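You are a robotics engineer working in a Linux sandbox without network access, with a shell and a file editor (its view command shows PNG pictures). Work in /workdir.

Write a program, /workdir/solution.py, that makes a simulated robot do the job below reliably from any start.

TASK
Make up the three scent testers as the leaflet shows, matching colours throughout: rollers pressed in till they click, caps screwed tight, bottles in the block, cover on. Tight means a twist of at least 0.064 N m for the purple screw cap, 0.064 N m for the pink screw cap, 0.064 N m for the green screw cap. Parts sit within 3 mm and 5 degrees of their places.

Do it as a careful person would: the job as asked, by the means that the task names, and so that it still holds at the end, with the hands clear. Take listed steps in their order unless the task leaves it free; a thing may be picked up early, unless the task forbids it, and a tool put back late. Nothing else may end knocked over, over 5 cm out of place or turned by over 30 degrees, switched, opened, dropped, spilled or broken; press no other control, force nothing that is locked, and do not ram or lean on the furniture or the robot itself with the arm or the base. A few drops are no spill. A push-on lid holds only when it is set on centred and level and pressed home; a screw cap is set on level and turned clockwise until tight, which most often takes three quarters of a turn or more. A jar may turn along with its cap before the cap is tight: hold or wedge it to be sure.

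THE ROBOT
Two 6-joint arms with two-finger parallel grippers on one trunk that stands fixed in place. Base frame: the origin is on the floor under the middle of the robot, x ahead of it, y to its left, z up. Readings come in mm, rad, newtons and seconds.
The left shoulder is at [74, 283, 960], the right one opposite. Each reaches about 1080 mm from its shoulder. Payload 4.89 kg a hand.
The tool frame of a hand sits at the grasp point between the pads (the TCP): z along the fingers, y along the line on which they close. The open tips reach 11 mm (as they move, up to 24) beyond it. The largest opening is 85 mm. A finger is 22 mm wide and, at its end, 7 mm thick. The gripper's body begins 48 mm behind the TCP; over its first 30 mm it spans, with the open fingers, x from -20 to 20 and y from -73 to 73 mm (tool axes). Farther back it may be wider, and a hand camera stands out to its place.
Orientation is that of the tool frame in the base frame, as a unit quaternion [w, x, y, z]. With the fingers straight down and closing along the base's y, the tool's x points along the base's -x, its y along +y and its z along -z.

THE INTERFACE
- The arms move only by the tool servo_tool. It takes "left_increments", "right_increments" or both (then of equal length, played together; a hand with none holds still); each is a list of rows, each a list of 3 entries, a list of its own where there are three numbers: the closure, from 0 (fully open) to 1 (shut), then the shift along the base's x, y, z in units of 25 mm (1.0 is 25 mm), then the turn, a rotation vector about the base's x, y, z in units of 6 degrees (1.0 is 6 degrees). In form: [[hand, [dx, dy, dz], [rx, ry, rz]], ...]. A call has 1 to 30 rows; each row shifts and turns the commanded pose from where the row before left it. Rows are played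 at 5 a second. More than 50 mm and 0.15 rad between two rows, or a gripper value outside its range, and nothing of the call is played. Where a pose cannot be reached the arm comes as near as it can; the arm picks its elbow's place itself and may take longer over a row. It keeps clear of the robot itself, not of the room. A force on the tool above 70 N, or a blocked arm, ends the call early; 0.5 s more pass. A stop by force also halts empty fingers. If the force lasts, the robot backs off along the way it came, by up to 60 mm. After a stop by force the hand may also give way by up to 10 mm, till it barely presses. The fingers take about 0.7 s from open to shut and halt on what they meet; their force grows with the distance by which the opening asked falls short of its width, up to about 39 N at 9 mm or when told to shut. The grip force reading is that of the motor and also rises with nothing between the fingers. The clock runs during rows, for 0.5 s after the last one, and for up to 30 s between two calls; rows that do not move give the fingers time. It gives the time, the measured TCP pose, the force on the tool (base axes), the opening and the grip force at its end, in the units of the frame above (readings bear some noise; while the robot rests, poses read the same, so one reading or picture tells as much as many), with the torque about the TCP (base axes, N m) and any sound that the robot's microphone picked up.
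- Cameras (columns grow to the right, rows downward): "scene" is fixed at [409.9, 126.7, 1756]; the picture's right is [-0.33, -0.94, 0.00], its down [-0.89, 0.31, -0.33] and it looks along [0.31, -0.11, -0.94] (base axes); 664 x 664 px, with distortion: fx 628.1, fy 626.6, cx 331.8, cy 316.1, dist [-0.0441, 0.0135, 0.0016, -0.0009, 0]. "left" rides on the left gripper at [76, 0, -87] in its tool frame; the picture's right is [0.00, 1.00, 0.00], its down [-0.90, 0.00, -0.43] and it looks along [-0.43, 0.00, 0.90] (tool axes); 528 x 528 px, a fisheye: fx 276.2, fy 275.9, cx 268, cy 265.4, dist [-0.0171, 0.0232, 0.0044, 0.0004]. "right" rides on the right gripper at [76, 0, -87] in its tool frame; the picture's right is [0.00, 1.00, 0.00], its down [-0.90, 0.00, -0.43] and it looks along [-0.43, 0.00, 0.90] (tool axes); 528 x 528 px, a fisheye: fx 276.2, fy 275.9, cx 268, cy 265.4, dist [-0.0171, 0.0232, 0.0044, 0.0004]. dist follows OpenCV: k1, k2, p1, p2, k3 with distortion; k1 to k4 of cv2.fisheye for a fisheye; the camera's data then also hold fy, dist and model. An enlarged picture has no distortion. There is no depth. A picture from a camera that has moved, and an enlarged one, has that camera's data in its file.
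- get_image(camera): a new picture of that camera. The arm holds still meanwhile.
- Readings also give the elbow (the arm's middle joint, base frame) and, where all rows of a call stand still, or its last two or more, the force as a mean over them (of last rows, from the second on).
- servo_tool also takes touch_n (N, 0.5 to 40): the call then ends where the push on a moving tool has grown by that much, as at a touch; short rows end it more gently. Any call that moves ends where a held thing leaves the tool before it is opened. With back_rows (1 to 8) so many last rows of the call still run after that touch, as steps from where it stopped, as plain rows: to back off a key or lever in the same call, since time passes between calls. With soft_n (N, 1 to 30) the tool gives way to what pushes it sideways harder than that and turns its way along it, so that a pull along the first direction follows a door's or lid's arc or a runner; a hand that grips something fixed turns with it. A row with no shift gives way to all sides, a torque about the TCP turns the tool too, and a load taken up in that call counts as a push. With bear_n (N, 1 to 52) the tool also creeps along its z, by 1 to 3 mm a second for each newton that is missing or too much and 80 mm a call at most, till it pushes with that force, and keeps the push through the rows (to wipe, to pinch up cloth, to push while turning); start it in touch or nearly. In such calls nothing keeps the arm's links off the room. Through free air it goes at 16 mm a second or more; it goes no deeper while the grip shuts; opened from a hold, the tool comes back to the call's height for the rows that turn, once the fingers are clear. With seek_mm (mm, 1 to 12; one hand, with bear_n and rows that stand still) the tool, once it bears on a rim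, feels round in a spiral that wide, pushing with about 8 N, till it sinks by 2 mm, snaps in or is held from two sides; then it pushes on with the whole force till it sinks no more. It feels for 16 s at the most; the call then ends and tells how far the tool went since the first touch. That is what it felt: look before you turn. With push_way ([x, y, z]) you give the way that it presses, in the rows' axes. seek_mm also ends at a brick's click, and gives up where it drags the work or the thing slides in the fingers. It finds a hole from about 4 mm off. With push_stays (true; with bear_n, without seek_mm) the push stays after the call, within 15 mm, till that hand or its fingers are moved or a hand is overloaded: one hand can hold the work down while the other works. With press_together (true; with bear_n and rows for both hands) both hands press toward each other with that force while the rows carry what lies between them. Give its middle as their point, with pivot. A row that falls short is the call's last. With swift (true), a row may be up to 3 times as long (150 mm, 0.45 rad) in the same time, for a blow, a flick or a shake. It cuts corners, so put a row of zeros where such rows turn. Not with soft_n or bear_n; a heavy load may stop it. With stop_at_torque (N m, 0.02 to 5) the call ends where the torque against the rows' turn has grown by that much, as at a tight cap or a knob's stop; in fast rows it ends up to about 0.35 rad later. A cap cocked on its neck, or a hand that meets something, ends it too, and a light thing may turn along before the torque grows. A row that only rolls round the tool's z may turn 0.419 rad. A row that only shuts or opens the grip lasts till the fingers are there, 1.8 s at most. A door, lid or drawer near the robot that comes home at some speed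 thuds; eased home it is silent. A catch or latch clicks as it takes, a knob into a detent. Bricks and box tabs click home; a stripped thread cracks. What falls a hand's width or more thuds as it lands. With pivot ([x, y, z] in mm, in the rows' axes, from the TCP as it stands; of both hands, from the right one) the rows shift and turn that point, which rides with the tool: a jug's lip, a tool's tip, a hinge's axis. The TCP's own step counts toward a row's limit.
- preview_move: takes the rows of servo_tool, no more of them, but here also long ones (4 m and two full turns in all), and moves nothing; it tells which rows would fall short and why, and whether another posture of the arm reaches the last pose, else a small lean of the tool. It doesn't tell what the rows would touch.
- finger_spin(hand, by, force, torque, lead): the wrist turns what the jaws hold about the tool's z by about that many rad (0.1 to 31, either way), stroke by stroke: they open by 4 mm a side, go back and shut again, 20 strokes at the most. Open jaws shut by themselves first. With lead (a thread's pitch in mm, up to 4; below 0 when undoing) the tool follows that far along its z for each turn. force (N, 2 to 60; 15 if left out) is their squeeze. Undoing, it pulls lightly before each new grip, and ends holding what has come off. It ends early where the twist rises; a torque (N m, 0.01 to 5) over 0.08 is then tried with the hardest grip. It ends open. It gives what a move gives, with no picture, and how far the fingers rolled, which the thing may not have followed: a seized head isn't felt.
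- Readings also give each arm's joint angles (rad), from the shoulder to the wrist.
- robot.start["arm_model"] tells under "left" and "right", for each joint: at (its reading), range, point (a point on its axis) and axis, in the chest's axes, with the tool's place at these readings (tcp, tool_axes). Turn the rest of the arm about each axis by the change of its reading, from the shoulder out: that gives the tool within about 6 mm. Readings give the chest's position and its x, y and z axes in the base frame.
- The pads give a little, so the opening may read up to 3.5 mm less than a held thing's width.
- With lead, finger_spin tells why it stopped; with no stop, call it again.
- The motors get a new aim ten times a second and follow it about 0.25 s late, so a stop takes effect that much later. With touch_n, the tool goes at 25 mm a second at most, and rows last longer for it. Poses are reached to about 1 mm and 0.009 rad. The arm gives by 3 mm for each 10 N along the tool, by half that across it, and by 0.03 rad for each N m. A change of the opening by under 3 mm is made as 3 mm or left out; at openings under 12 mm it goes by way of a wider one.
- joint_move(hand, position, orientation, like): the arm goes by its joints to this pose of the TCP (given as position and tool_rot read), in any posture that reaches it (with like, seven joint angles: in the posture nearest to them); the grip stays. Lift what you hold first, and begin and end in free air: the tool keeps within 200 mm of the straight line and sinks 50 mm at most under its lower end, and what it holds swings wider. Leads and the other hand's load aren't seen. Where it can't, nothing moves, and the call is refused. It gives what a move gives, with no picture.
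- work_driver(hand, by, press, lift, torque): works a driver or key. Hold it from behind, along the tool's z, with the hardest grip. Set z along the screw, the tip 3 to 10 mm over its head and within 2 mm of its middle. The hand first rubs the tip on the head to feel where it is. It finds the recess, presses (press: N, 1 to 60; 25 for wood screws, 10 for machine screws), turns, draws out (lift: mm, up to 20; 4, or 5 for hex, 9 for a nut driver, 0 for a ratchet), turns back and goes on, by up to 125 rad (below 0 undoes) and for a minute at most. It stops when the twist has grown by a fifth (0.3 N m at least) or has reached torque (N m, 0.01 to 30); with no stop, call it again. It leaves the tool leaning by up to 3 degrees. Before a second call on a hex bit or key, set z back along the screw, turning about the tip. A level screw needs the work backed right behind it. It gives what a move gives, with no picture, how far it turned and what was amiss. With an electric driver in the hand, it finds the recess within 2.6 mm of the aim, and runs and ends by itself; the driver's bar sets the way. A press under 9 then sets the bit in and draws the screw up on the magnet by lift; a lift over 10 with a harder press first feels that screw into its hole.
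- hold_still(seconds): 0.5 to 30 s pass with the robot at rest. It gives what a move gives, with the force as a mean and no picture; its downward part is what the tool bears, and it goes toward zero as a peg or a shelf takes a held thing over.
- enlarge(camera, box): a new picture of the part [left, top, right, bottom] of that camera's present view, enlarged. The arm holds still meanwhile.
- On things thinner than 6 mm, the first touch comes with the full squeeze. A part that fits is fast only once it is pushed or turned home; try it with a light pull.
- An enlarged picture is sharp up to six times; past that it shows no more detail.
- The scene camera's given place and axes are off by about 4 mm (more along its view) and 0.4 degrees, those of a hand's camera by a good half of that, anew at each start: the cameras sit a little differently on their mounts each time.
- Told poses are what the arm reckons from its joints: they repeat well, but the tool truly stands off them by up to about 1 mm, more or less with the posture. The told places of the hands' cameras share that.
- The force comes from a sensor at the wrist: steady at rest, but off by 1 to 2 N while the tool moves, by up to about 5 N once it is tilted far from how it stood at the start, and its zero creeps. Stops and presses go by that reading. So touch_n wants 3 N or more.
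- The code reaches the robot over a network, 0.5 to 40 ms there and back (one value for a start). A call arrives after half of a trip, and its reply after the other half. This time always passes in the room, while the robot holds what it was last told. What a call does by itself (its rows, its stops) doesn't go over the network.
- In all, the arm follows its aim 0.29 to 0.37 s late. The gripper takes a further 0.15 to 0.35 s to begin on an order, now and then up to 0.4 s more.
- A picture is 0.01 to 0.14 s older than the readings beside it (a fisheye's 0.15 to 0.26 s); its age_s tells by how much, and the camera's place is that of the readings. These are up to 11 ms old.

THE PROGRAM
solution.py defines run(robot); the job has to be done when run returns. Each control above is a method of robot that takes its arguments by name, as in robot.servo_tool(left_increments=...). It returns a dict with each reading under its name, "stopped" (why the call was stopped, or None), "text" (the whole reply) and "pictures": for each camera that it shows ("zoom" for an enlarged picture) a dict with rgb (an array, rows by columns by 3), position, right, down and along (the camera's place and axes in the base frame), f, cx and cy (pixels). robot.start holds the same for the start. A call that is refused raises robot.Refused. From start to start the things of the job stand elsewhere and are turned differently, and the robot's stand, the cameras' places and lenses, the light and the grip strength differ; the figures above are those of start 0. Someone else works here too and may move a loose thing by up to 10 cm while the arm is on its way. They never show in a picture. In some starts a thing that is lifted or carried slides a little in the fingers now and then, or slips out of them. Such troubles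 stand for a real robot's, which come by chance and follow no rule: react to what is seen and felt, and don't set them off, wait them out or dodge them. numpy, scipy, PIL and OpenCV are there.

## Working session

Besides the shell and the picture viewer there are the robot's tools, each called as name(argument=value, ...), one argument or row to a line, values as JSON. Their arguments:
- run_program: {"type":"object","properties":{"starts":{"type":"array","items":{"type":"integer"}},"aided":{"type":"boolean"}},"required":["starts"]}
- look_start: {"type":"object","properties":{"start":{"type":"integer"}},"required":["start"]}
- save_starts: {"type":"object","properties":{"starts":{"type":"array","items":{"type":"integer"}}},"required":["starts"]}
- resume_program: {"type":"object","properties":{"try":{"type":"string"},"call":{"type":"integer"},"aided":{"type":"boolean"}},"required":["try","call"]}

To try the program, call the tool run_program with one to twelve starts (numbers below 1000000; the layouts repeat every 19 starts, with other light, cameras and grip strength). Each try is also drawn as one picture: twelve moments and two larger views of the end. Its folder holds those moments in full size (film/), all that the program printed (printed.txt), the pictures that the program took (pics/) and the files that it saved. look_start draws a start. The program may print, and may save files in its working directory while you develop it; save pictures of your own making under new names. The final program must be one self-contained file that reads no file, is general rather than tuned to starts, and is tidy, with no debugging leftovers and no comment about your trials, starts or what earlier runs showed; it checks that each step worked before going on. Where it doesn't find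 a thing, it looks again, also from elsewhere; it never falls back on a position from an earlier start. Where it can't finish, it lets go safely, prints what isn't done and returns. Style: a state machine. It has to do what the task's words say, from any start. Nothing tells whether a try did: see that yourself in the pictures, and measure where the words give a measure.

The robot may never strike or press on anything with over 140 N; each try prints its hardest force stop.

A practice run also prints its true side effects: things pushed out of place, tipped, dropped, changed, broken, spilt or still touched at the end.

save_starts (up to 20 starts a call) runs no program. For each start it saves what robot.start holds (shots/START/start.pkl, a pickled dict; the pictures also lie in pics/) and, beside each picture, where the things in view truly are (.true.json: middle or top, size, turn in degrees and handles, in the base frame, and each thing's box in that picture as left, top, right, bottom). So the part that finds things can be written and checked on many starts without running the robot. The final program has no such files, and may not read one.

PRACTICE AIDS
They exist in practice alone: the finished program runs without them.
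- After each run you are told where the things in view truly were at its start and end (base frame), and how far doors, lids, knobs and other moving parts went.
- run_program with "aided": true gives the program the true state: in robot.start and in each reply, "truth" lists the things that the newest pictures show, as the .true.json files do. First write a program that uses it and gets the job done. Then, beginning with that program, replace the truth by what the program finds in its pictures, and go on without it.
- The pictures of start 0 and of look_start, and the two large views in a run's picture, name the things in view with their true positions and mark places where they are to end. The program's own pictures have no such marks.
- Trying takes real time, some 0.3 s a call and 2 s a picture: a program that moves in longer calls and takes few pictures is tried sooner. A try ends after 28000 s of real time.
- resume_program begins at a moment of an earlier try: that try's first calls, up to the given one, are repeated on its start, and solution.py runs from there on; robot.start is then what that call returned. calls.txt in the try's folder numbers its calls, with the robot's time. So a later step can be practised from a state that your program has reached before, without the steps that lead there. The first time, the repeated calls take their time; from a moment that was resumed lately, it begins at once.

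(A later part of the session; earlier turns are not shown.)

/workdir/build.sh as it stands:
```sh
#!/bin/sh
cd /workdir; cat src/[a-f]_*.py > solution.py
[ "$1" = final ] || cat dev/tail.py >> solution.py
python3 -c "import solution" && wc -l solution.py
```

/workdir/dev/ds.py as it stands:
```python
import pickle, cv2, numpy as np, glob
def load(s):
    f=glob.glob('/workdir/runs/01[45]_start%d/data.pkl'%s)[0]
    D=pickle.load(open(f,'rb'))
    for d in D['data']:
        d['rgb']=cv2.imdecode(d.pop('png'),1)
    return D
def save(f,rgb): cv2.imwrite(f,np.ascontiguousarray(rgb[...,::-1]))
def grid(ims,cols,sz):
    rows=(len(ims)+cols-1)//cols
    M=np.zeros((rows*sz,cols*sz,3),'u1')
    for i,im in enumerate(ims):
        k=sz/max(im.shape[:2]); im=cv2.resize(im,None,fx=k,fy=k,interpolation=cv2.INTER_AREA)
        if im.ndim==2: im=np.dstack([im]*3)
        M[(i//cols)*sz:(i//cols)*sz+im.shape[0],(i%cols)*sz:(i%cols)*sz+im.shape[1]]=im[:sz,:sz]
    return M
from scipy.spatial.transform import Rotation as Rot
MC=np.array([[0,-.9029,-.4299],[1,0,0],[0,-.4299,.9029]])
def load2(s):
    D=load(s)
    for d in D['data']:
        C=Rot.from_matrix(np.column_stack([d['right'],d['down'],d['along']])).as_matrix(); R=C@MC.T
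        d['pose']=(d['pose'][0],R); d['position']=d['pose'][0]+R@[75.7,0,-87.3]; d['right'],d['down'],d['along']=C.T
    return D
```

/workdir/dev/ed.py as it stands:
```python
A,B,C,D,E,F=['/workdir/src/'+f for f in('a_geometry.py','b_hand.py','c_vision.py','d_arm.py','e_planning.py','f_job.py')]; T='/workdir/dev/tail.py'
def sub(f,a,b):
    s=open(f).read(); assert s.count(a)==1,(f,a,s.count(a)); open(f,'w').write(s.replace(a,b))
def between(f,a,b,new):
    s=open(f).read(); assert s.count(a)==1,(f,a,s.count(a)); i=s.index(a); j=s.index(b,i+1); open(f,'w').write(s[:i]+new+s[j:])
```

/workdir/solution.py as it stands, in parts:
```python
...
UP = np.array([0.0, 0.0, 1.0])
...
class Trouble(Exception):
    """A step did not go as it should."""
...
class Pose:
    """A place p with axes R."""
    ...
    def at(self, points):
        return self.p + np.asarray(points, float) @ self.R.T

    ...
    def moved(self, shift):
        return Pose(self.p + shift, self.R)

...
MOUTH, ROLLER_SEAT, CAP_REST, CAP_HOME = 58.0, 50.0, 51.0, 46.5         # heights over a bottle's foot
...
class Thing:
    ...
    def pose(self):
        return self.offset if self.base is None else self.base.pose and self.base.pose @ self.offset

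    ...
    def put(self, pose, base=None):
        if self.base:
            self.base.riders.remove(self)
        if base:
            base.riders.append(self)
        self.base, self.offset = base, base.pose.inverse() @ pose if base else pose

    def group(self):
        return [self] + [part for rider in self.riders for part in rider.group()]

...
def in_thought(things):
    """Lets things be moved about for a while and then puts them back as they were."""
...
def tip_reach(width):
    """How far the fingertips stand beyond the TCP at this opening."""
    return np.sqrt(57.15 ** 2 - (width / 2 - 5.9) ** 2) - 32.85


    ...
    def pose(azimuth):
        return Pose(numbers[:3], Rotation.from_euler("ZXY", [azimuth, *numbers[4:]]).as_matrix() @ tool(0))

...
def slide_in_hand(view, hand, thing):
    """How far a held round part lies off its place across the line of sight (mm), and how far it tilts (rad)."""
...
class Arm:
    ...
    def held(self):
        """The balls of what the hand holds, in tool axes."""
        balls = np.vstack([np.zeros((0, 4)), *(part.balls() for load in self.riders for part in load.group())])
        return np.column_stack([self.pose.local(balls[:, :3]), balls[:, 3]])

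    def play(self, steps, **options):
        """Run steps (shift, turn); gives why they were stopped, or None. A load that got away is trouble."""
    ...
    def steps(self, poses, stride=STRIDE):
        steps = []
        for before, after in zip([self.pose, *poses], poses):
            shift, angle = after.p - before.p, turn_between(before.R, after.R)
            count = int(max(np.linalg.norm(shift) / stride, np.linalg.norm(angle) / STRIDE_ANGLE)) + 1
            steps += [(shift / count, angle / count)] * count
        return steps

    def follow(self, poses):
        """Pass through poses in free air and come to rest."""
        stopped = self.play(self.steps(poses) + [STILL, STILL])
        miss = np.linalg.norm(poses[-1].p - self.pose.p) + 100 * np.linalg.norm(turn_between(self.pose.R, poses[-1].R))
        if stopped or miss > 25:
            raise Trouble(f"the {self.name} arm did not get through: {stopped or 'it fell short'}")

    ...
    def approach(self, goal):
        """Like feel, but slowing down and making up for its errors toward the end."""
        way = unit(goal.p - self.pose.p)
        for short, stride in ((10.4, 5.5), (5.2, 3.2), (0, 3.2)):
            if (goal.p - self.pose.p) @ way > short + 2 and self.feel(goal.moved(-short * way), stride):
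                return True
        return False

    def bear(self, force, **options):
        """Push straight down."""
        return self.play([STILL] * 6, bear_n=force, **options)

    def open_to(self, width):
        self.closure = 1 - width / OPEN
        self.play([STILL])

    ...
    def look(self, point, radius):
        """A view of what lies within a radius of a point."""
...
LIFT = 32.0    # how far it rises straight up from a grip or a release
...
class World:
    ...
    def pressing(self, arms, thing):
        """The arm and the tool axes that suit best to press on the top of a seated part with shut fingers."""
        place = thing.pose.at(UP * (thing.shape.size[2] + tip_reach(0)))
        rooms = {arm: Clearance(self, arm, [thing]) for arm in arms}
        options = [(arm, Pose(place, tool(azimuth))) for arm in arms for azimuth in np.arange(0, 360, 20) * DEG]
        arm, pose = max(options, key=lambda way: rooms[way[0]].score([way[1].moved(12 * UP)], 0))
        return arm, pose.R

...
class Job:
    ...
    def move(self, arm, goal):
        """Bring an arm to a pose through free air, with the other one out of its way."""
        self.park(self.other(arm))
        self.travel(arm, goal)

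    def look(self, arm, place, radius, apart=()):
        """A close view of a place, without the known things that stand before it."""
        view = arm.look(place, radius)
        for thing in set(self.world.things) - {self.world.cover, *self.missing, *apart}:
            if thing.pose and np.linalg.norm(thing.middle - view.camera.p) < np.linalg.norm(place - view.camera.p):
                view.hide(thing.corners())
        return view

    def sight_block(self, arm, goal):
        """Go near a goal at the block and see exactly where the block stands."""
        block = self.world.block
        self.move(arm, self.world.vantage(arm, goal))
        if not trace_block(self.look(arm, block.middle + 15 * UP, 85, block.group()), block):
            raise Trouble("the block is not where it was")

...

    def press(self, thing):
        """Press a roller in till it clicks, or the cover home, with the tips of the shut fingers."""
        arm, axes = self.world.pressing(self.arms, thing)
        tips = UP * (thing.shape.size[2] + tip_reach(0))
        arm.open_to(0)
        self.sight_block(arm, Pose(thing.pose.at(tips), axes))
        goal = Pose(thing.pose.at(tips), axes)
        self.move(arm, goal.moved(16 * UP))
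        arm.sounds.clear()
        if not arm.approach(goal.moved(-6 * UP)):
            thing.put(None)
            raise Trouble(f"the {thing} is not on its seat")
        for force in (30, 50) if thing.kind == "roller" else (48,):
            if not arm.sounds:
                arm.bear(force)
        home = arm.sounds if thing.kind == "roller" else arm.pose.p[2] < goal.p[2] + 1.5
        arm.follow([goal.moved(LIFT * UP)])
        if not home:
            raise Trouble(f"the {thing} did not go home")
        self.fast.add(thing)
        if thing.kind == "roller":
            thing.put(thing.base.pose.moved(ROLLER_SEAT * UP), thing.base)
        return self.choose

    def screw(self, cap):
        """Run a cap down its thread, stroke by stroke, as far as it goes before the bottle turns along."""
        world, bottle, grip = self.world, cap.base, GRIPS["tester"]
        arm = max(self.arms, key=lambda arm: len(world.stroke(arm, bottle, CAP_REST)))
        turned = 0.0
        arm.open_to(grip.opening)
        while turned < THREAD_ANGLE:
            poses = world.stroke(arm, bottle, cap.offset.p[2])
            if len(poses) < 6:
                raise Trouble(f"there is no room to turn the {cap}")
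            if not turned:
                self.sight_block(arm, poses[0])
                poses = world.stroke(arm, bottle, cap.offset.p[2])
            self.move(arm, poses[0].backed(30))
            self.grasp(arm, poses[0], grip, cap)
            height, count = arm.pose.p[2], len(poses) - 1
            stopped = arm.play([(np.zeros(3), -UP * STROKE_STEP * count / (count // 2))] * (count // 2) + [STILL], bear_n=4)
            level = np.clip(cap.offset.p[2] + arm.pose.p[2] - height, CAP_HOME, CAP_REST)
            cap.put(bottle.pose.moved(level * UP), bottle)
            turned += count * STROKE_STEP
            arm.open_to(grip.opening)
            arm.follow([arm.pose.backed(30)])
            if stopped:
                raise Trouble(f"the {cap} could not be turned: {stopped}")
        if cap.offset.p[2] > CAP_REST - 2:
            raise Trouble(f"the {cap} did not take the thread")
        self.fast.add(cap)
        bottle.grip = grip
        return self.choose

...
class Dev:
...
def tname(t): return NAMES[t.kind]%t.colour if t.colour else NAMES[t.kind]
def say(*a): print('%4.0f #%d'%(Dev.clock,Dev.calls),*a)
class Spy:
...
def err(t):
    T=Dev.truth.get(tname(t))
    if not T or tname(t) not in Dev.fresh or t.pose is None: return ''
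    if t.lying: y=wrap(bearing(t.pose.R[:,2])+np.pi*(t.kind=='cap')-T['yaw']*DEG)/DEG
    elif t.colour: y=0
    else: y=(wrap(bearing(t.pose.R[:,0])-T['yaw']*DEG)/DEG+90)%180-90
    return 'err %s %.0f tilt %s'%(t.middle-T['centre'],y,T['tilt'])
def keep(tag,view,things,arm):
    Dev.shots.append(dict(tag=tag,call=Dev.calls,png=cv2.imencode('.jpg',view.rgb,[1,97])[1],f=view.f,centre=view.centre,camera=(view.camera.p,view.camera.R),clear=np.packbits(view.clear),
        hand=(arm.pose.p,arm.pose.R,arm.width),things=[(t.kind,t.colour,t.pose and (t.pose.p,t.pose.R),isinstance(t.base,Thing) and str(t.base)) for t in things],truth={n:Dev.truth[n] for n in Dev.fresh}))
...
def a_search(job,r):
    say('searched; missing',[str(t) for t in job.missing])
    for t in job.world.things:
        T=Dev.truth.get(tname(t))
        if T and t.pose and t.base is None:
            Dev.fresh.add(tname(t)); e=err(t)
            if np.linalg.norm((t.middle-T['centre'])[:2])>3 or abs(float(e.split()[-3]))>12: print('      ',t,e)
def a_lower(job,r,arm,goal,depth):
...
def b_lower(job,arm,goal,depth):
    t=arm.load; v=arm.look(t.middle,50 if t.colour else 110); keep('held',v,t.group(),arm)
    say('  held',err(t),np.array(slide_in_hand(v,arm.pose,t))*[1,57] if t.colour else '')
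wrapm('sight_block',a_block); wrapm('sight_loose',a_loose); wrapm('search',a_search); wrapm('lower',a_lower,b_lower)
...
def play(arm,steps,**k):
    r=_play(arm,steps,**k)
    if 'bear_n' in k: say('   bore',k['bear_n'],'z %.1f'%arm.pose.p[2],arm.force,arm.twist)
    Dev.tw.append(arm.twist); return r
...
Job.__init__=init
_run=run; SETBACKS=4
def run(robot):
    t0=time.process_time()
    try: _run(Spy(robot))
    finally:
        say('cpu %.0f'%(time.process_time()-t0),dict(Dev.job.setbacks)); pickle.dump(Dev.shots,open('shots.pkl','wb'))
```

```bash
cd /workdir; sed -n '3,200p' runs/018_start0/printed.txt | grep -v "grasp\|hover" | cut -c1-150 | head -92; python3 dev/sh.py 018 "(439,441,461,463,478,453)" 3 460
```

```text
  59 #56 searched; missing []
       green cap err [-0.7  0.6  0.5] -179 tilt 90
  59 #56 FETCH green bottle left 0 26 
  77 #67   block [768.   46.5] 59.4 z -0.8 err [-0.   0.5 -0.8] 0 1.00 293
  80 #69   held err [ 1.4 -0.1 -0.5] 0 tilt 1 [-0.6  0.2]
  85 #72    !! ['touch'] [789.7, 82.6, 828.8] [0.0, 0.0, 1.0]
  85 #72   lowered [ 0.4 -0.1  0.7] F [0. 0. 1.]
  88 #74 FETCH purple bottle left 0 26 
 104 #85   block [767.9  47.3] 59.8 z -0.5 err [-0.1  0.3 -0.5] -0 1.00 247
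 106 #87   held err [ 1.3 -0.7 -0.7] 0 tilt 1 [-0.3  0. ]
 110 #90    !! ['touch'] [746.2, 11.4, 849.5] [-0.2, 0.4, 0.6]
 114 #92    !! ['touch'] [747.5, 10.9, 828.0] [-0.3, 0.3, 1.0]
 114 #92   lowered [ 1.2 -0.3  0.4] F [-0.3  0.3  1. ]
 117 #94 FETCH pink bottle left 0 26 
 131 #105   block [767.6  47.5] 59.6 z -0.4 err [-0.4  0.5 -0.4] -0 1.00 202
 134 #107   held err [ 0.8  0.  -0.4] 0 tilt 0 [-1.6  2.1]
 139 #110    !! ['touch'] [767.3, 46.4, 828.3] [0.2, 1.0, 0.7]
 139 #110   lowered [ 0.2 -1.   0.2] F [0.2 1.  0.7]
 141 #112 FETCH pink roller right 78 24 
 169 #125   block [767.3  46.7] 59.5 z -0.3 err [ 0.3 -0.3 -0.3] -0 1.00 131
 172 #127   held err [ 0.9 -0.8  0.2] 0 tilt 1 [0.4 3.4]
 176 #130    !! ['touch'] [754.9, 63.5, 832.8] [0.3, 0.2, 1.9]
 176 #130   lowered [ 0.5 -0.1  0.7] F [0.3 0.2 1.9]
 191 #137   block [767.   46.9] 59.6 z 0.0 err [-0.  -0.1  0. ] -0 1.00 187
 196 #141    !! ['touch'] [767.1, 46.9, 856.3] [-0.7, 0.0, 2.5]
 198 #142    !! ['heard: snap'] [768.3, 46.2, 854.1] [-3.2, 0.5, 29.7]
 198 #142    bore 30 z 854.1 [-3.2  0.5 29.7] 0.0
 199 #143 PRESSED pink roller
 199 #143 FETCH purple roller right 78 23 
 229 #156   block [767.4  46.2] 59.6 z -0.0 err [ 0.4 -0.8 -0. ] -0 1.00 106
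 232 #158   held err [ 0.4 -0.3 -1. ] 0 tilt 1 [0.7 3.6]
 236 #161    !! ['touch'] [755.1, -8.4, 832.0] [-3.7, -0.2, 1.4]
 236 #161   lowered [ 0.   0.3 -0. ] F [-3.7 -0.2  1.4]
 249 #167   block [767.2  47.2] 59.6 z -0.3 err [ 0.2  0.2 -0.3] -0 1.00 181
 253 #170    !! ['touch'] [745.2, 10.5, 856.5] [-0.2, 0.6, 1.2]
 255 #171    !! ['heard: snap'] [746.9, 9.7, 854.2] [-2.9, 1.0, 28.7]
 255 #171    bore 30 z 854.2 [-2.9  1.  28.7] 0.02
 256 #172 PRESSED purple roller
 256 #172 FETCH green roller left 78 26 
 274 #183   block [766.8  46.7] 59.7 z -0.6 err [-0.2 -0.3 -0.6] -0 1.00 102
 277 #185   held err [ 0.2 -0.1 -0.9] 0 tilt 0 [ 5.2 39.3]
 281 #188    !! ['touch'] [791.9, 103.8, 831.7] [2.2, 3.8, 2.0]
 281 #188   lowered [0.2 0.6 0.2] F [2.2 3.8 2. ]
 292 #194   block [767.3  46.4] 59.6 z -1.0 err [ 0.3 -0.6 -1. ] -0 1.00 184
 296 #197    !! ['touch'] [789.1, 82.3, 856.1] [-0.4, 0.5, 1.9]
 298 #198    !! ['heard: snap'] [790.2, 81.5, 854.2] [-1.9, 1.3, 28.3]
 298 #198    bore 30 z 854.2 [-1.9  1.3 28.3] 0.0
 300 #199 PRESSED green roller
 300 #199 FETCH pink cap left 72 25 
 321 #211   block [767.2  46.5] 59.6 z -0.2 err [ 0.2 -0.5 -0.2] -0 1.00 117
 324 #213   held err [ 0.5 -0.4  0.1] 0 tilt 0 [0.4 0.2]
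 329 #216    !! ['touch'] [759.3, 33.2, 832.4] [-2.2, -0.5, 3.7]
 329 #216   lowered [0.  0.2 0.2] F [-2.2 -0.5  3.7]
 344 #222   block [767.4  46.9] 59.6 z -0.3 err [ 0.4 -0.1 -0.3] -0 1.00 180
 356 #228    bore 4 z 849.4 [ 0.2 -0.6  3.5] 0.0
 379 #237    bore 4 z 846.7 [-0.3  1.   4.7] 0.01
 382 #239 SCREWED pink cap [ 0.  -0.  46.5]
 382 #239 FETCH pink bottle right 0 26 
 395 #243   block [767.9  46.7] 59.6 z 0.2 err [-0.1 -0.3  0.2] -0 1.00 200
 437 #268   twist True [0.0, 0.05, 0.07, 0.08, 0.08, 0.1, 0.1, 0.11, 0.1, 0.12, 0.4]
 440 #270 TIGHTENED
 449 #273   block [768.2  46.6] 59.6 z -0.2 err [ 0.2 -0.5 -0.2] -0 0.95 212
 451 #275   held err [ 0.4 -0.9 -0.1] 0 tilt 1 [-0.8  0.2]
 457 #278    !! ['touch'] [768.6, 46.2, 848.0] [1.0, 0.4, 1.4]
 457 #278   lowered [ 0.2 -0.4  0.3] F [1.  0.4 1.4]
 459 #280 FETCH purple cap right 72 26 
 477 #291   block [768.   46.3] 59.5 z -0.1 err [ 0.  -0.7 -0.1] -0 1.00 119
 480 #293   held err [-0.3  0.4  0.1] 0 tilt 1 [0.  2.8]
 485 #296    !! ['touch'] [749.8, -5.0, 832.2] [-2.8, -0.4, 0.2]
 485 #296   lowered [0.5 0.3 0.6] F [-2.8 -0.4  0.2]
 500 #302   block [767.9  46.9] 59.8 z -0.5 err [-0.1 -0.1 -0.5] -0 1.00 167
 511 #308    bore 4 z 848.3 [0.4 0.2 3.6] 0.0
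 534 #317    bore 4 z 847.4 [-0.3  0.6  3.1] 0.01
 537 #319 SCREWED purple cap [-0.   0.  46.5]
 537 #319 FETCH purple bottle right 0 26 
 549 #323   block [768.3  46.6] 59.7 z -0.1 err [ 0.3 -0.4 -0.1] -0 0.95 220
 591 #348   twist True [-0.01, 0.03, 0.05, 0.06, 0.07, 0.07, 0.06, 0.09, 0.11, 0.1, 0.22]
 594 #350 TIGHTENED
 603 #353   block [768.2  46.7] 59.8 z -0.4 err [ 0.2 -0.3 -0.4] -0 0.90 243
 606 #355   held err [ 0.7  0.2 -0.3] 0 tilt 1 [-0.5 -1.5]
 611 #358    !! ['touch'] [746.5, 10.7, 847.3] [1.0, 0.4, 1.3]
 611 #358   lowered [-0.7  0.4 -0.2] F [1.  0.4 1.3]
 613 #360 FETCH green cap left 72 25 
 622 #364 FETCH green cap left 72 24 
 642 #375   block [767.2  46.5] 59.7 z -0.5 err [-0.8 -0.5 -0.5] -0 1.00 115
 645 #377   held err [-0.3  0.7  0. ] 0 tilt 0 [ 7.9 32.5]
 650 #381    !! ['touch'] [791.4, 97.4, 832.9] [2.2, 3.6, 2.1]
 650 #381   lowered [ 0.3 -0.3  1. ] F [2.2 3.6 2.1]
 666 #387   block [767.9  46.3] 59.6 z 0.5 err [-0.1 -0.7  0.5] -0 1.00 156
 678 #393    bore 4 z 849.5 [-0.2  0.5  3.8] -0.01
 701 #402    bore 4 z 848.1 [0.6 0.8 3.6] 0.0
 704 #404 SCREWED green cap [-0.   0.  46.6]
```

View /tmp/a.png

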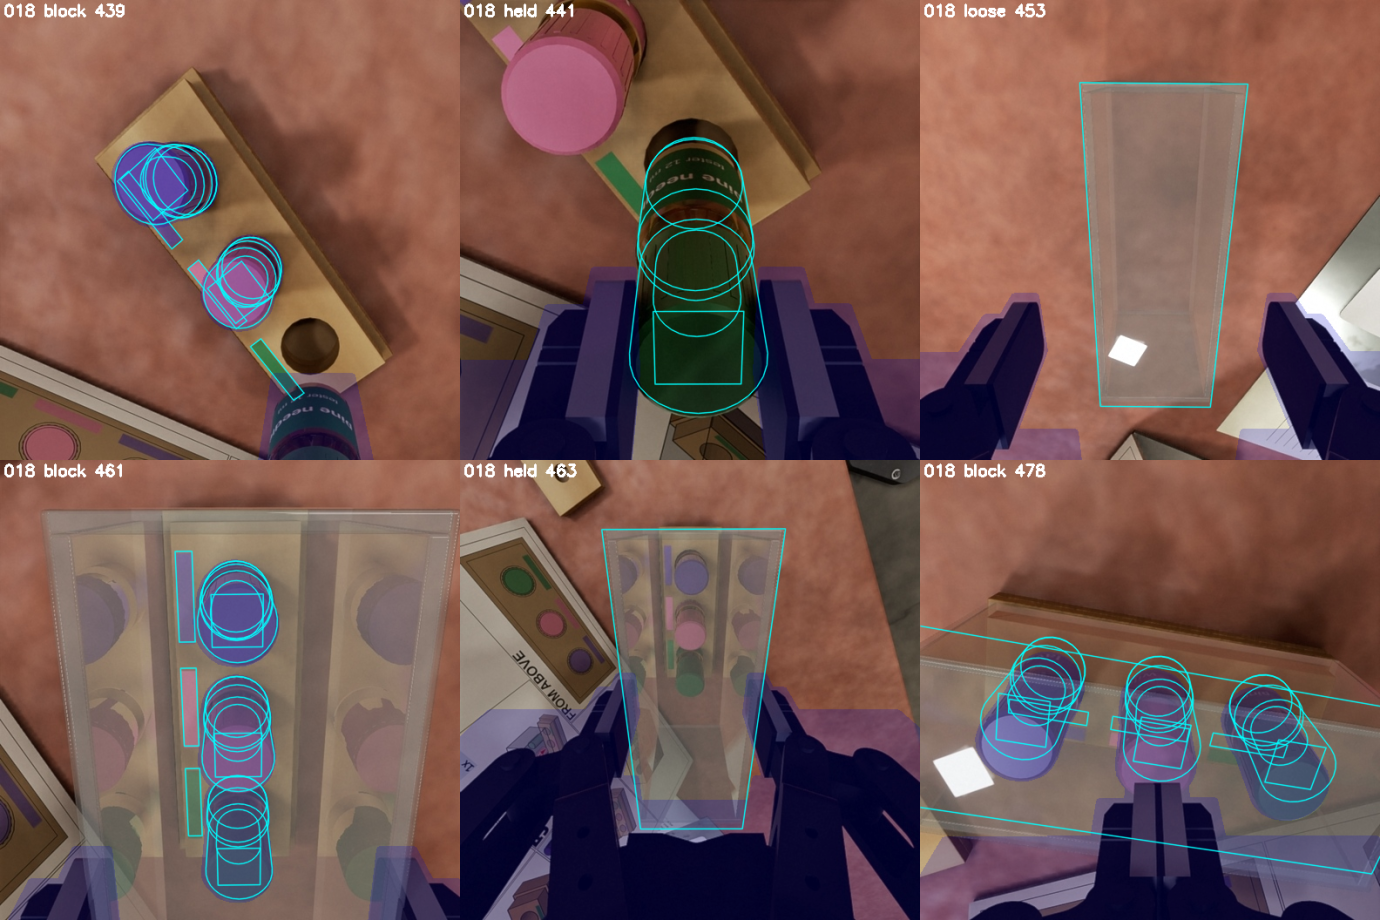

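```bash
cd /workdir; python3 dev/sh.py 018 "(69,87,107,127,158,185,213,293,377,275,355,441)" 4 380 x
```

```text
(no output)
```

View /tmp/a.png

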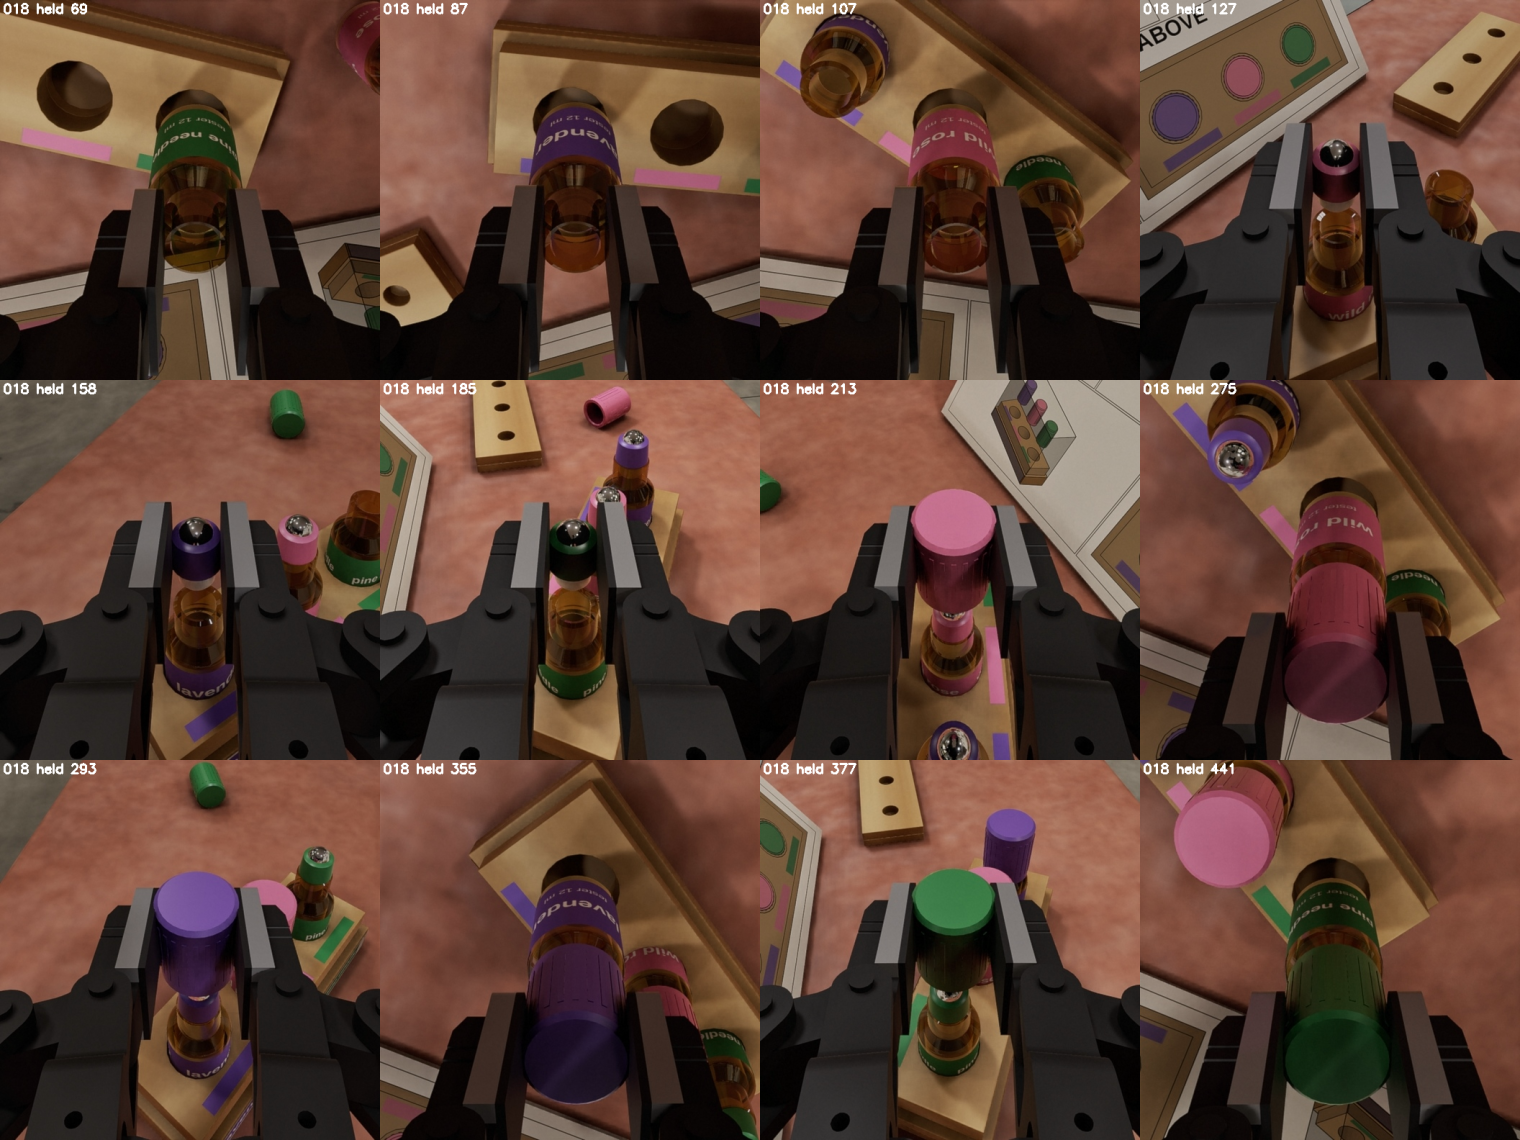

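```bash
cd /workdir; stat -c '%y %n' runs/018_start0/solution.py runs/018_start0/film.png runs/018_start0/pics/0{06,13}_zoom.png runs/017_start*/film.png; python3 - <<'E'
exec(open('/workdir/dev/ed.py').read())
between(F,'    def press(self','    def screw(','''    def press(self, thing):
        """Press a roller in till it clicks, or the cover home, with the tips of the shut fingers."""
        arm, axes = self.world.pressing(self.arms, thing)
        tips, roller = UP * (thing.shape.size[2] + tip_reach(0)), thing.kind == "roller"
        arm.open_to(0)
        if roller or arm is not self.plan.arm:
            with in_thought([] if roller else [self.world.block]):
                self.sight_block(arm, Pose(thing.pose.at(tips), axes))
        goal = Pose(thing.pose.at(tips), axes)
        self.move(arm, goal.moved(20 * UP))
        arm.sounds.clear()
        if not arm.approach(goal.moved(-6 * UP)):
            thing.put(None)
            raise Trouble(f"the {thing} is not on its seat")
        for force in (30, 50) if roller else (48,):
            if not arm.sounds:
                arm.bear(force)
        home = arm.sounds if roller else arm.pose.p[2] < goal.p[2] + 1.5
        arm.play(arm.steps([arm.pose.moved(LIFT * UP)], 12))
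        arm.follow([goal.moved(LIFT * UP)])
        if not home:
            raise Trouble(f"the {thing} did not go home")
        self.fast.add(thing)
        if roller:
            thing.put(thing.base.pose.moved(ROLLER_SEAT * UP), thing.base)
        return self.choose

''')
sub(F,'''        if roller or arm is not self.plan.arm:
            with in_thought([] if roller else [self.world.block]):
                self.sight_block(arm, Pose(thing.pose.at(tips), axes))
''','''        if roller:
            self.sight_block(arm, Pose(thing.pose.at(tips), axes))
''')
sub(T,"def say(*a): print('%4.0f #%d'%(Dev.clock,Dev.calls),*a)","LOG=[]\ndef say(*a): LOG.append(' '.join(map(str,('%4.0f #%d'%(Dev.clock,Dev.calls),*a))))\ndef print(*a): say(*a); builtins.print(*a)")
sub(T,"print('      ',t,e)","say('      ',t,e)")
sub(T,"pickle.dump(Dev.shots,open('shots.pkl','wb'))","pickle.dump(Dev.shots,open('shots.pkl','wb')); open('log.txt','w').write('\\n'.join(LOG)+'\\n')")
sub(T,"SETBACKS=4","SETBACKS=7")
sub(T,"    t=arm.load; v=arm.look(t.middle,50 if t.colour else 110); keep('held',v,t.group(),arm)\n    say('  held',err(t),np.array(slide_in_hand(v,arm.pose,t))*[1,57] if t.colour else '')",
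"    held(arm,'held')\ndef held(arm,tag):\n    t=arm.load; v=arm.look(t.middle,50 if t.colour else 110); keep(tag,v,t.group(),arm)\n    T=Dev.truth.get(tname(t)); say('  '+tag,err(t),'tool',T and arm.pose.R.T@(T['centre']-t.middle),'w',arm.width)\nwrapm('deliver',before=lambda job:held(job.holder,'lifted'))")
E
./build.sh
```

```text
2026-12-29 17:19:46.602289201 +0000 runs/018_start0/solution.py
1970-01-01 00:00:00.000000000 +0000 runs/018_start0/film.png
1970-01-01 00:00:00.000000000 +0000 runs/018_start0/pics/006_zoom.png
1970-01-01 00:00:00.000000000 +0000 runs/018_start0/pics/013_zoom.png
1970-01-01 00:00:00.000000000 +0000 runs/017_start0/film.png
1970-01-01 00:00:00.000000000 +0000 runs/017_start1/film.png
1970-01-01 00:00:00.000000000 +0000 runs/017_start11/film.png
1693 solution.py
```

run_program(
  starts=[1,2,3,4,5,6],
  aided=true,
)

```text
start 1: the program ran to its end; ended at 275 s after 207 calls; force stops 0; side effects: none; picture: runs/019_start1/film.png
truly, at the start (base frame, mm): tester block middle [824.0, 46.0, 765.0], turned -169.0 degrees; purple tester bottle middle [760.0, 145.0, 779.0], turned -144.0 degrees; pink tester bottle middle [862.0, 382.0, 779.0], turned 124.0 degrees; green tester bottle middle [762.0, -135.0, 779.0], turned -83.0 degrees; clear cover middle [789.0, 268.0, 789.0], turned -109.0 degrees; purple roller middle [803.0, -124.0, 757.0], turned -172.0 degrees; purple screw cap middle [794.0, -344.0, 761.0], turned -146.0 degrees; pink roller middle [878.0, -362.0, 757.0], turned -9.0 degrees; pink screw cap middle [813.0, -287.0, 761.0], turned -70.0 degrees; green roller middle [848.0, -98.0, 757.0], turned 167.0 degrees; green screw cap middle [881.0, -45.0, 761.0], turned 37.0 degrees; roller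 rack middle [900.0, -190.0, 756.0], turned -90.0 degrees
truly, at the end (base frame, mm): tester block middle [823.0, 46.0, 765.0], turned -169.0 degrees; purple tester bottle middle [864.0, 55.0, 787.0], turned 167.0 degrees; pink tester bottle middle [862.0, 382.0, 779.0], turned 124.0 degrees; green tester bottle middle [762.0, -135.0, 779.0], turned -83.0 degrees; clear cover middle [789.0, 327.0, 789.0], turned -108.0 degrees; purple roller middle [803.0, -124.0, 757.0], turned -172.0 degrees; purple screw cap middle [794.0, -344.0, 761.0], turned -146.0 degrees; pink roller middle [878.0, -362.0, 757.0], turned -9.0 degrees; pink screw cap middle [813.0, -287.0, 761.0], turned -70.0 degrees; green roller middle [848.0, -98.0, 757.0], turned 167.0 degrees; green screw cap middle [881.0, -45.0, 761.0], turned 37.0 degrees
Trouble: the pink bottle is not where it was
Trouble: the pink bottle is not where it was
Trouble: the pink bottle is not where it was
Trouble: the pink bottle is not where it was
Trouble: the pink bottle is not where it was
Trouble: the pink bottle is not where it was
Trouble: the pink bottle is not where it was
Not done: cover, purple bottle, pink bottle, green bottle, purple roller, pink roller, green roller, purple cap, pink cap, green cap

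start 2: the program ran to its end; ended at 1063 s after 653 calls; force stops 0; side effects: ts block on the floor; ts purple on the floor; ts purple roller on the floor; ts purple cap on the floor; ts pink on the floor; ts pink roller on the floor; picture: runs/019_start2/film.png
truly, at the start (base frame, mm): tester block middle [705.0, -81.0, 765.0], turned -74.0 degrees; purple tester bottle middle [855.0, -53.0, 779.0], turned 41.0 degrees; pink tester bottle middle [844.0, -167.0, 779.0], turned 92.0 degrees; green tester bottle middle [767.0, 156.0, 779.0], turned 41.0 degrees; clear cover middle [835.0, 223.0, 789.0], turned -94.0 degrees; purple roller middle [697.0, -345.0, 757.0], turned -171.0 degrees; purple screw cap middle [738.0, -277.0, 761.0], turned -156.0 degrees; pink roller middle [805.0, -5.0, 757.0], turned -6.0 degrees; pink screw cap middle [743.0, -392.0, 761.0], turned 111.0 degrees; green roller middle [799.0, -187.0, 757.0], turned -9.0 degrees; green screw cap middle [855.0, -404.0, 761.0], turned -95.0 degrees; roller rack middle [850.0, -290.0, 756.0], turned -90.0 degrees
truly, at the end (base frame, mm): tester block middle [260.0, 151.0, 15.0], turned -37.0 degrees; purple tester bottle middle [905.0, -136.0, 13.0], turned -17.0 degrees; pink tester bottle middle [615.0, 41.0, 13.0], turned -28.0 degrees; green tester bottle middle [-377.0, 537.0, 13.0], turned 140.0 degrees; clear cover middle [7931.0, -12609.0, -60018.0], turned 179.0 degrees; purple roller middle [915.0, -105.0, 13.0], turned -17.0 degrees; purple screw cap middle [915.0, -105.0, 13.0], turned 163.0 degrees; pink roller middle [630.0, 70.0, 13.0], turned 152.0 degrees; pink screw cap middle [630.0, 70.0, 13.0], turned 152.0 degrees; green roller middle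 [-398.0, 512.0, 13.0], turned -40.0 degrees; green screw cap middle [-398.0, 511.0, 13.0], turned 140.0 degrees
Trouble: the pink roller did not come to stand at its place
Trouble: the pink roller slipped out of the fingers
Trouble: the cover did not come to stand at its place
Trouble: not found: block
Trouble: the left arm did not get through: stopped in row 12 (left hand): the held thing left the tool; the commanded pose is now the measured one
Trouble: the cover slipped out of the fingers
Not done: cover

start 3: the program ran to its end; ended at 286 s after 168 calls; force stops 0; side effects: none; picture: runs/019_start3/film.png
truly, at the start (base frame, mm): tester block middle [753.0, 74.0, 765.0], turned -99.0 degrees; purple tester bottle middle [781.0, 182.0, 779.0], turned -116.0 degrees; pink tester bottle middle [837.0, 134.0, 779.0], turned -169.0 degrees; green tester bottle middle [699.0, 286.0, 779.0], turned 94.0 degrees; clear cover middle [831.0, 373.0, 789.0], turned 94.0 degrees; purple roller middle [842.0, -22.0, 757.0], turned 169.0 degrees; purple screw cap middle [777.0, -182.0, 761.0], turned 161.0 degrees; pink roller middle [851.0, -249.0, 757.0], turned -153.0 degrees; pink screw cap middle [786.0, -86.0, 761.0], turned 102.0 degrees; green roller middle [703.0, -183.0, 757.0], turned 16.0 degrees; green screw cap middle [768.0, 255.0, 761.0], turned -87.0 degrees; roller rack middle [850.0, -140.0, 756.0], turned -90.0 degrees
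truly, at the end (base frame, mm): tester block middle [752.0, 75.0, 765.0], turned -99.0 degrees; purple tester bottle middle [758.0, 116.0, 787.0], turned -120.0 degrees; pink tester bottle middle [751.0, 75.0, 787.0], turned 156.0 degrees; green tester bottle middle [745.0, 34.0, 787.0], turned 67.0 degrees; clear cover middle [831.0, 373.0, 789.0], turned 94.0 degrees; purple roller middle [842.0, -22.0, 757.0], turned 169.0 degrees; purple screw cap middle [777.0, -182.0, 761.0], turned 161.0 degrees; pink roller middle [725.0, -35.0, 757.0], turned -9.0 degrees; pink screw cap middle [786.0, -86.0, 761.0], turned 102.0 degrees; green roller middle [703.0, -183.0, 757.0], turned 16.0 degrees; green screw cap middle [768.0, 255.0, 761.0], turned -87.0 degrees
truly, parts that move: spray button slides from 0 (shut) to 4 (open) mm: -0 at the start, -0 to -0 on the way, -0 at the end
Trouble: the right arm did not get through: it fell short
Trouble: the right arm did not get through: it fell short
Trouble: the right arm did not get through: it fell short
Trouble: the right arm did not get through: it fell short
Trouble: the right arm did not get through: it fell short
Trouble: the right arm did not get through: it fell short
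Trouble: the right arm did not get through: it fell short
Not done: cover, purple bottle, pink bottle, green bottle, purple roller, pink roller, green roller, purple cap, pink cap, green cap

start 4: the program ran to its end; ended at 432 s after 277 calls; force stops 0; side effects: none; picture: runs/019_start4/film.png
truly, at the start (base frame, mm): tester block middle [879.0, -42.0, 765.0], turned -101.0 degrees; purple tester bottle middle [713.0, -170.0, 779.0], turned -52.0 degrees; pink tester bottle middle [854.0, 280.0, 779.0], turned -35.0 degrees; green tester bottle middle [809.0, 226.0, 779.0], turned 177.0 degrees; clear cover middle [926.0, 290.0, 789.0], turned -89.0 degrees; purple roller middle [818.0, 78.0, 757.0], turned -160.0 degrees; purple screw cap middle [771.0, -316.0, 761.0], turned -135.0 degrees; pink roller middle [850.0, -278.0, 757.0], turned 79.0 degrees; pink screw cap middle [804.0, -159.0, 761.0], turned -28.0 degrees; green roller middle [884.0, -146.0, 757.0], turned 119.0 degrees; green screw cap middle [797.0, -63.0, 761.0], turned 111.0 degrees; roller rack middle [900.0, -240.0, 756.0], turned -90.0 degrees
truly, at the end (base frame, mm): tester block middle [859.0, -43.0, 765.0], turned -74.0 degrees; purple tester bottle middle [847.0, -3.0, 787.0], turned -47.0 degrees; pink tester bottle middle [858.0, -43.0, 787.0], turned -157.0 degrees; green tester bottle middle [809.0, 226.0, 779.0], turned 177.0 degrees; clear cover middle [926.0, 290.0, 789.0], turned -89.0 degrees; purple roller middle [818.0, 78.0, 757.0], turned -160.0 degrees; purple screw cap middle [771.0, -316.0, 761.0], turned -135.0 degrees; pink roller middle [850.0, -278.0, 757.0], turned 79.0 degrees; pink screw cap middle [804.0, -159.0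, 761.0], turned -28.0 degrees; green roller middle [884.0, -146.0, 757.0], turned 119.0 degrees; green screw cap middle [776.0, -34.0, 762.0], turned 120.0 degrees
Trouble: the green bottle is not where it was
Trouble: not found: cover
Trouble: the green bottle is not where it was
Trouble: the green bottle is not where it was
Trouble: the green bottle is not where it was
Trouble: the green bottle is not where it was
Not done: cover, purple bottle, pink bottle, green bottle, purple roller, pink roller, green roller, purple cap, pink cap, green cap

start 5: the program ran to its end; ended at 817 s after 494 calls; force stops 0; side effects: none; picture: runs/019_start5/film.png
truly, at the start (base frame, mm): tester block middle [688.0, -32.0, 765.0], turned -123.0 degrees; purple tester bottle middle [697.0, 225.0, 779.0], turned -170.0 degrees; pink tester bottle middle [647.0, 220.0, 779.0], turned 48.0 degrees; green tester bottle middle [789.0, -81.0, 779.0], turned 39.0 degrees; clear cover middle [830.0, 219.0, 789.0], turned -21.0 degrees; purple roller middle [673.0, -297.0, 757.0], turned 73.0 degrees; purple screw cap middle [670.0, -217.0, 761.0], turned -117.0 degrees; pink roller middle [763.0, -367.0, 757.0], turned -145.0 degrees; pink screw cap middle [713.0, -143.0, 761.0], turned -150.0 degrees; green roller middle [638.0, -388.0, 757.0], turned -41.0 degrees; green screw cap middle [826.0, -379.0, 761.0], turned 47.0 degrees; roller rack middle [800.0, -240.0, 756.0], turned -90.0 degrees
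truly, at the end (base frame, mm): tester block middle [702.0, -37.0, 765.0], turned -135.0 degrees; purple tester bottle middle [731.0, -7.0, 787.0], turned -168.0 degrees; pink tester bottle middle [702.0, -36.0, 787.0], turned -123.0 degrees; green tester bottle middle [671.0, -65.0, 787.0], turned -81.0 degrees; clear cover middle [830.0, 219.0, 789.0], turned -21.0 degrees; purple roller middle [731.0, -7.0, 820.0], turned -107.0 degrees; purple screw cap middle [670.0, -217.0, 761.0], turned -117.0 degrees; pink roller middle [702.0, -36.0, 820.0], turned 152.0 degrees; pink screw cap middle [702.0, -36.0, 820.0], turned 90.0 degrees; green roller middle [671.0, -65.0, 820.0], turned -172.0 degrees; green screw cap middle [671.0, -65.0, 820.0], turned -24.0 degrees
truly, parts that move: spray button slides from 0 (shut) to 4 (open) mm: -0 at the start, -0 to -0 on the way, -0 at the end
Trouble: the purple roller is not where it was
Trouble: the pink cap did not come to stand at its place
Trouble: the pink cap did not come to stand at its place
Trouble: the block is not where it was
Trouble: the purple cap is not where it was
Not done: cover, purple bottle, purple cap

start 6: the program ran to its end; ended at 822 s after 516 calls; force stops 0; side effects: none; picture: runs/019_start6/film.png
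truly, at the start (base frame, mm): tester block middle [889.0, 61.0, 765.0], turned 93.0 degrees; purple tester bottle middle [803.0, 40.0, 779.0], turned 84.0 degrees; pink tester bottle middle [780.0, 154.0, 779.0], turned -8.0 degrees; green tester bottle middle [748.0, 38.0, 779.0], turned 90.0 degrees; clear cover middle [906.0, 339.0, 789.0], turned -176.0 degrees; purple roller middle [754.0, -36.0, 757.0], turned -82.0 degrees; purple screw cap middle [850.0, -55.0, 761.0], turned -124.0 degrees; pink roller middle [803.0, -18.0, 757.0], turned 176.0 degrees; pink screw cap middle [768.0, -157.0, 761.0], turned 19.0 degrees; green roller middle [807.0, 95.0, 757.0], turned -8.0 degrees; green screw cap middle [791.0, -274.0, 761.0], turned 133.0 degrees; roller rack middle [900.0, -190.0, 756.0], turned -90.0 degrees
truly, at the end (base frame, mm): tester block middle [867.0, 61.0, 765.0], turned 80.0 degrees; purple tester bottle middle [859.0, 20.0, 787.0], turned 79.0 degrees; pink tester bottle middle [867.0, 61.0, 787.0], turned -168.0 degrees; green tester bottle middle [874.0, 102.0, 787.0], turned 135.0 degrees; clear cover middle [906.0, 339.0, 789.0], turned -176.0 degrees; purple roller middle [859.0, 20.0, 820.0], turned -96.0 degrees; purple screw cap middle [774.0, 36.0, 762.0], turned 90.0 degrees; pink roller middle [867.0, 61.0, 820.0], turned 37.0 degrees; pink screw cap middle [867.0, 61.0, 820.0], turned -42.0 degrees; green roller middle [874.0, 102.0, 820.0], turned 99.0 degrees; green screw cap middle [791.0, -274.0, 761.0], turned 133.0 degrees
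Trouble: the purple roller did not come to stand at its place
Trouble: the purple roller did not come to stand at its place
Trouble: the purple cap is not where it was
Trouble: not found: cover
Trouble: the left arm did not get through: it fell short
Trouble: the left arm did not get through: it fell short
Not done: cover, purple bottle, green bottle, purple cap, green cap
```

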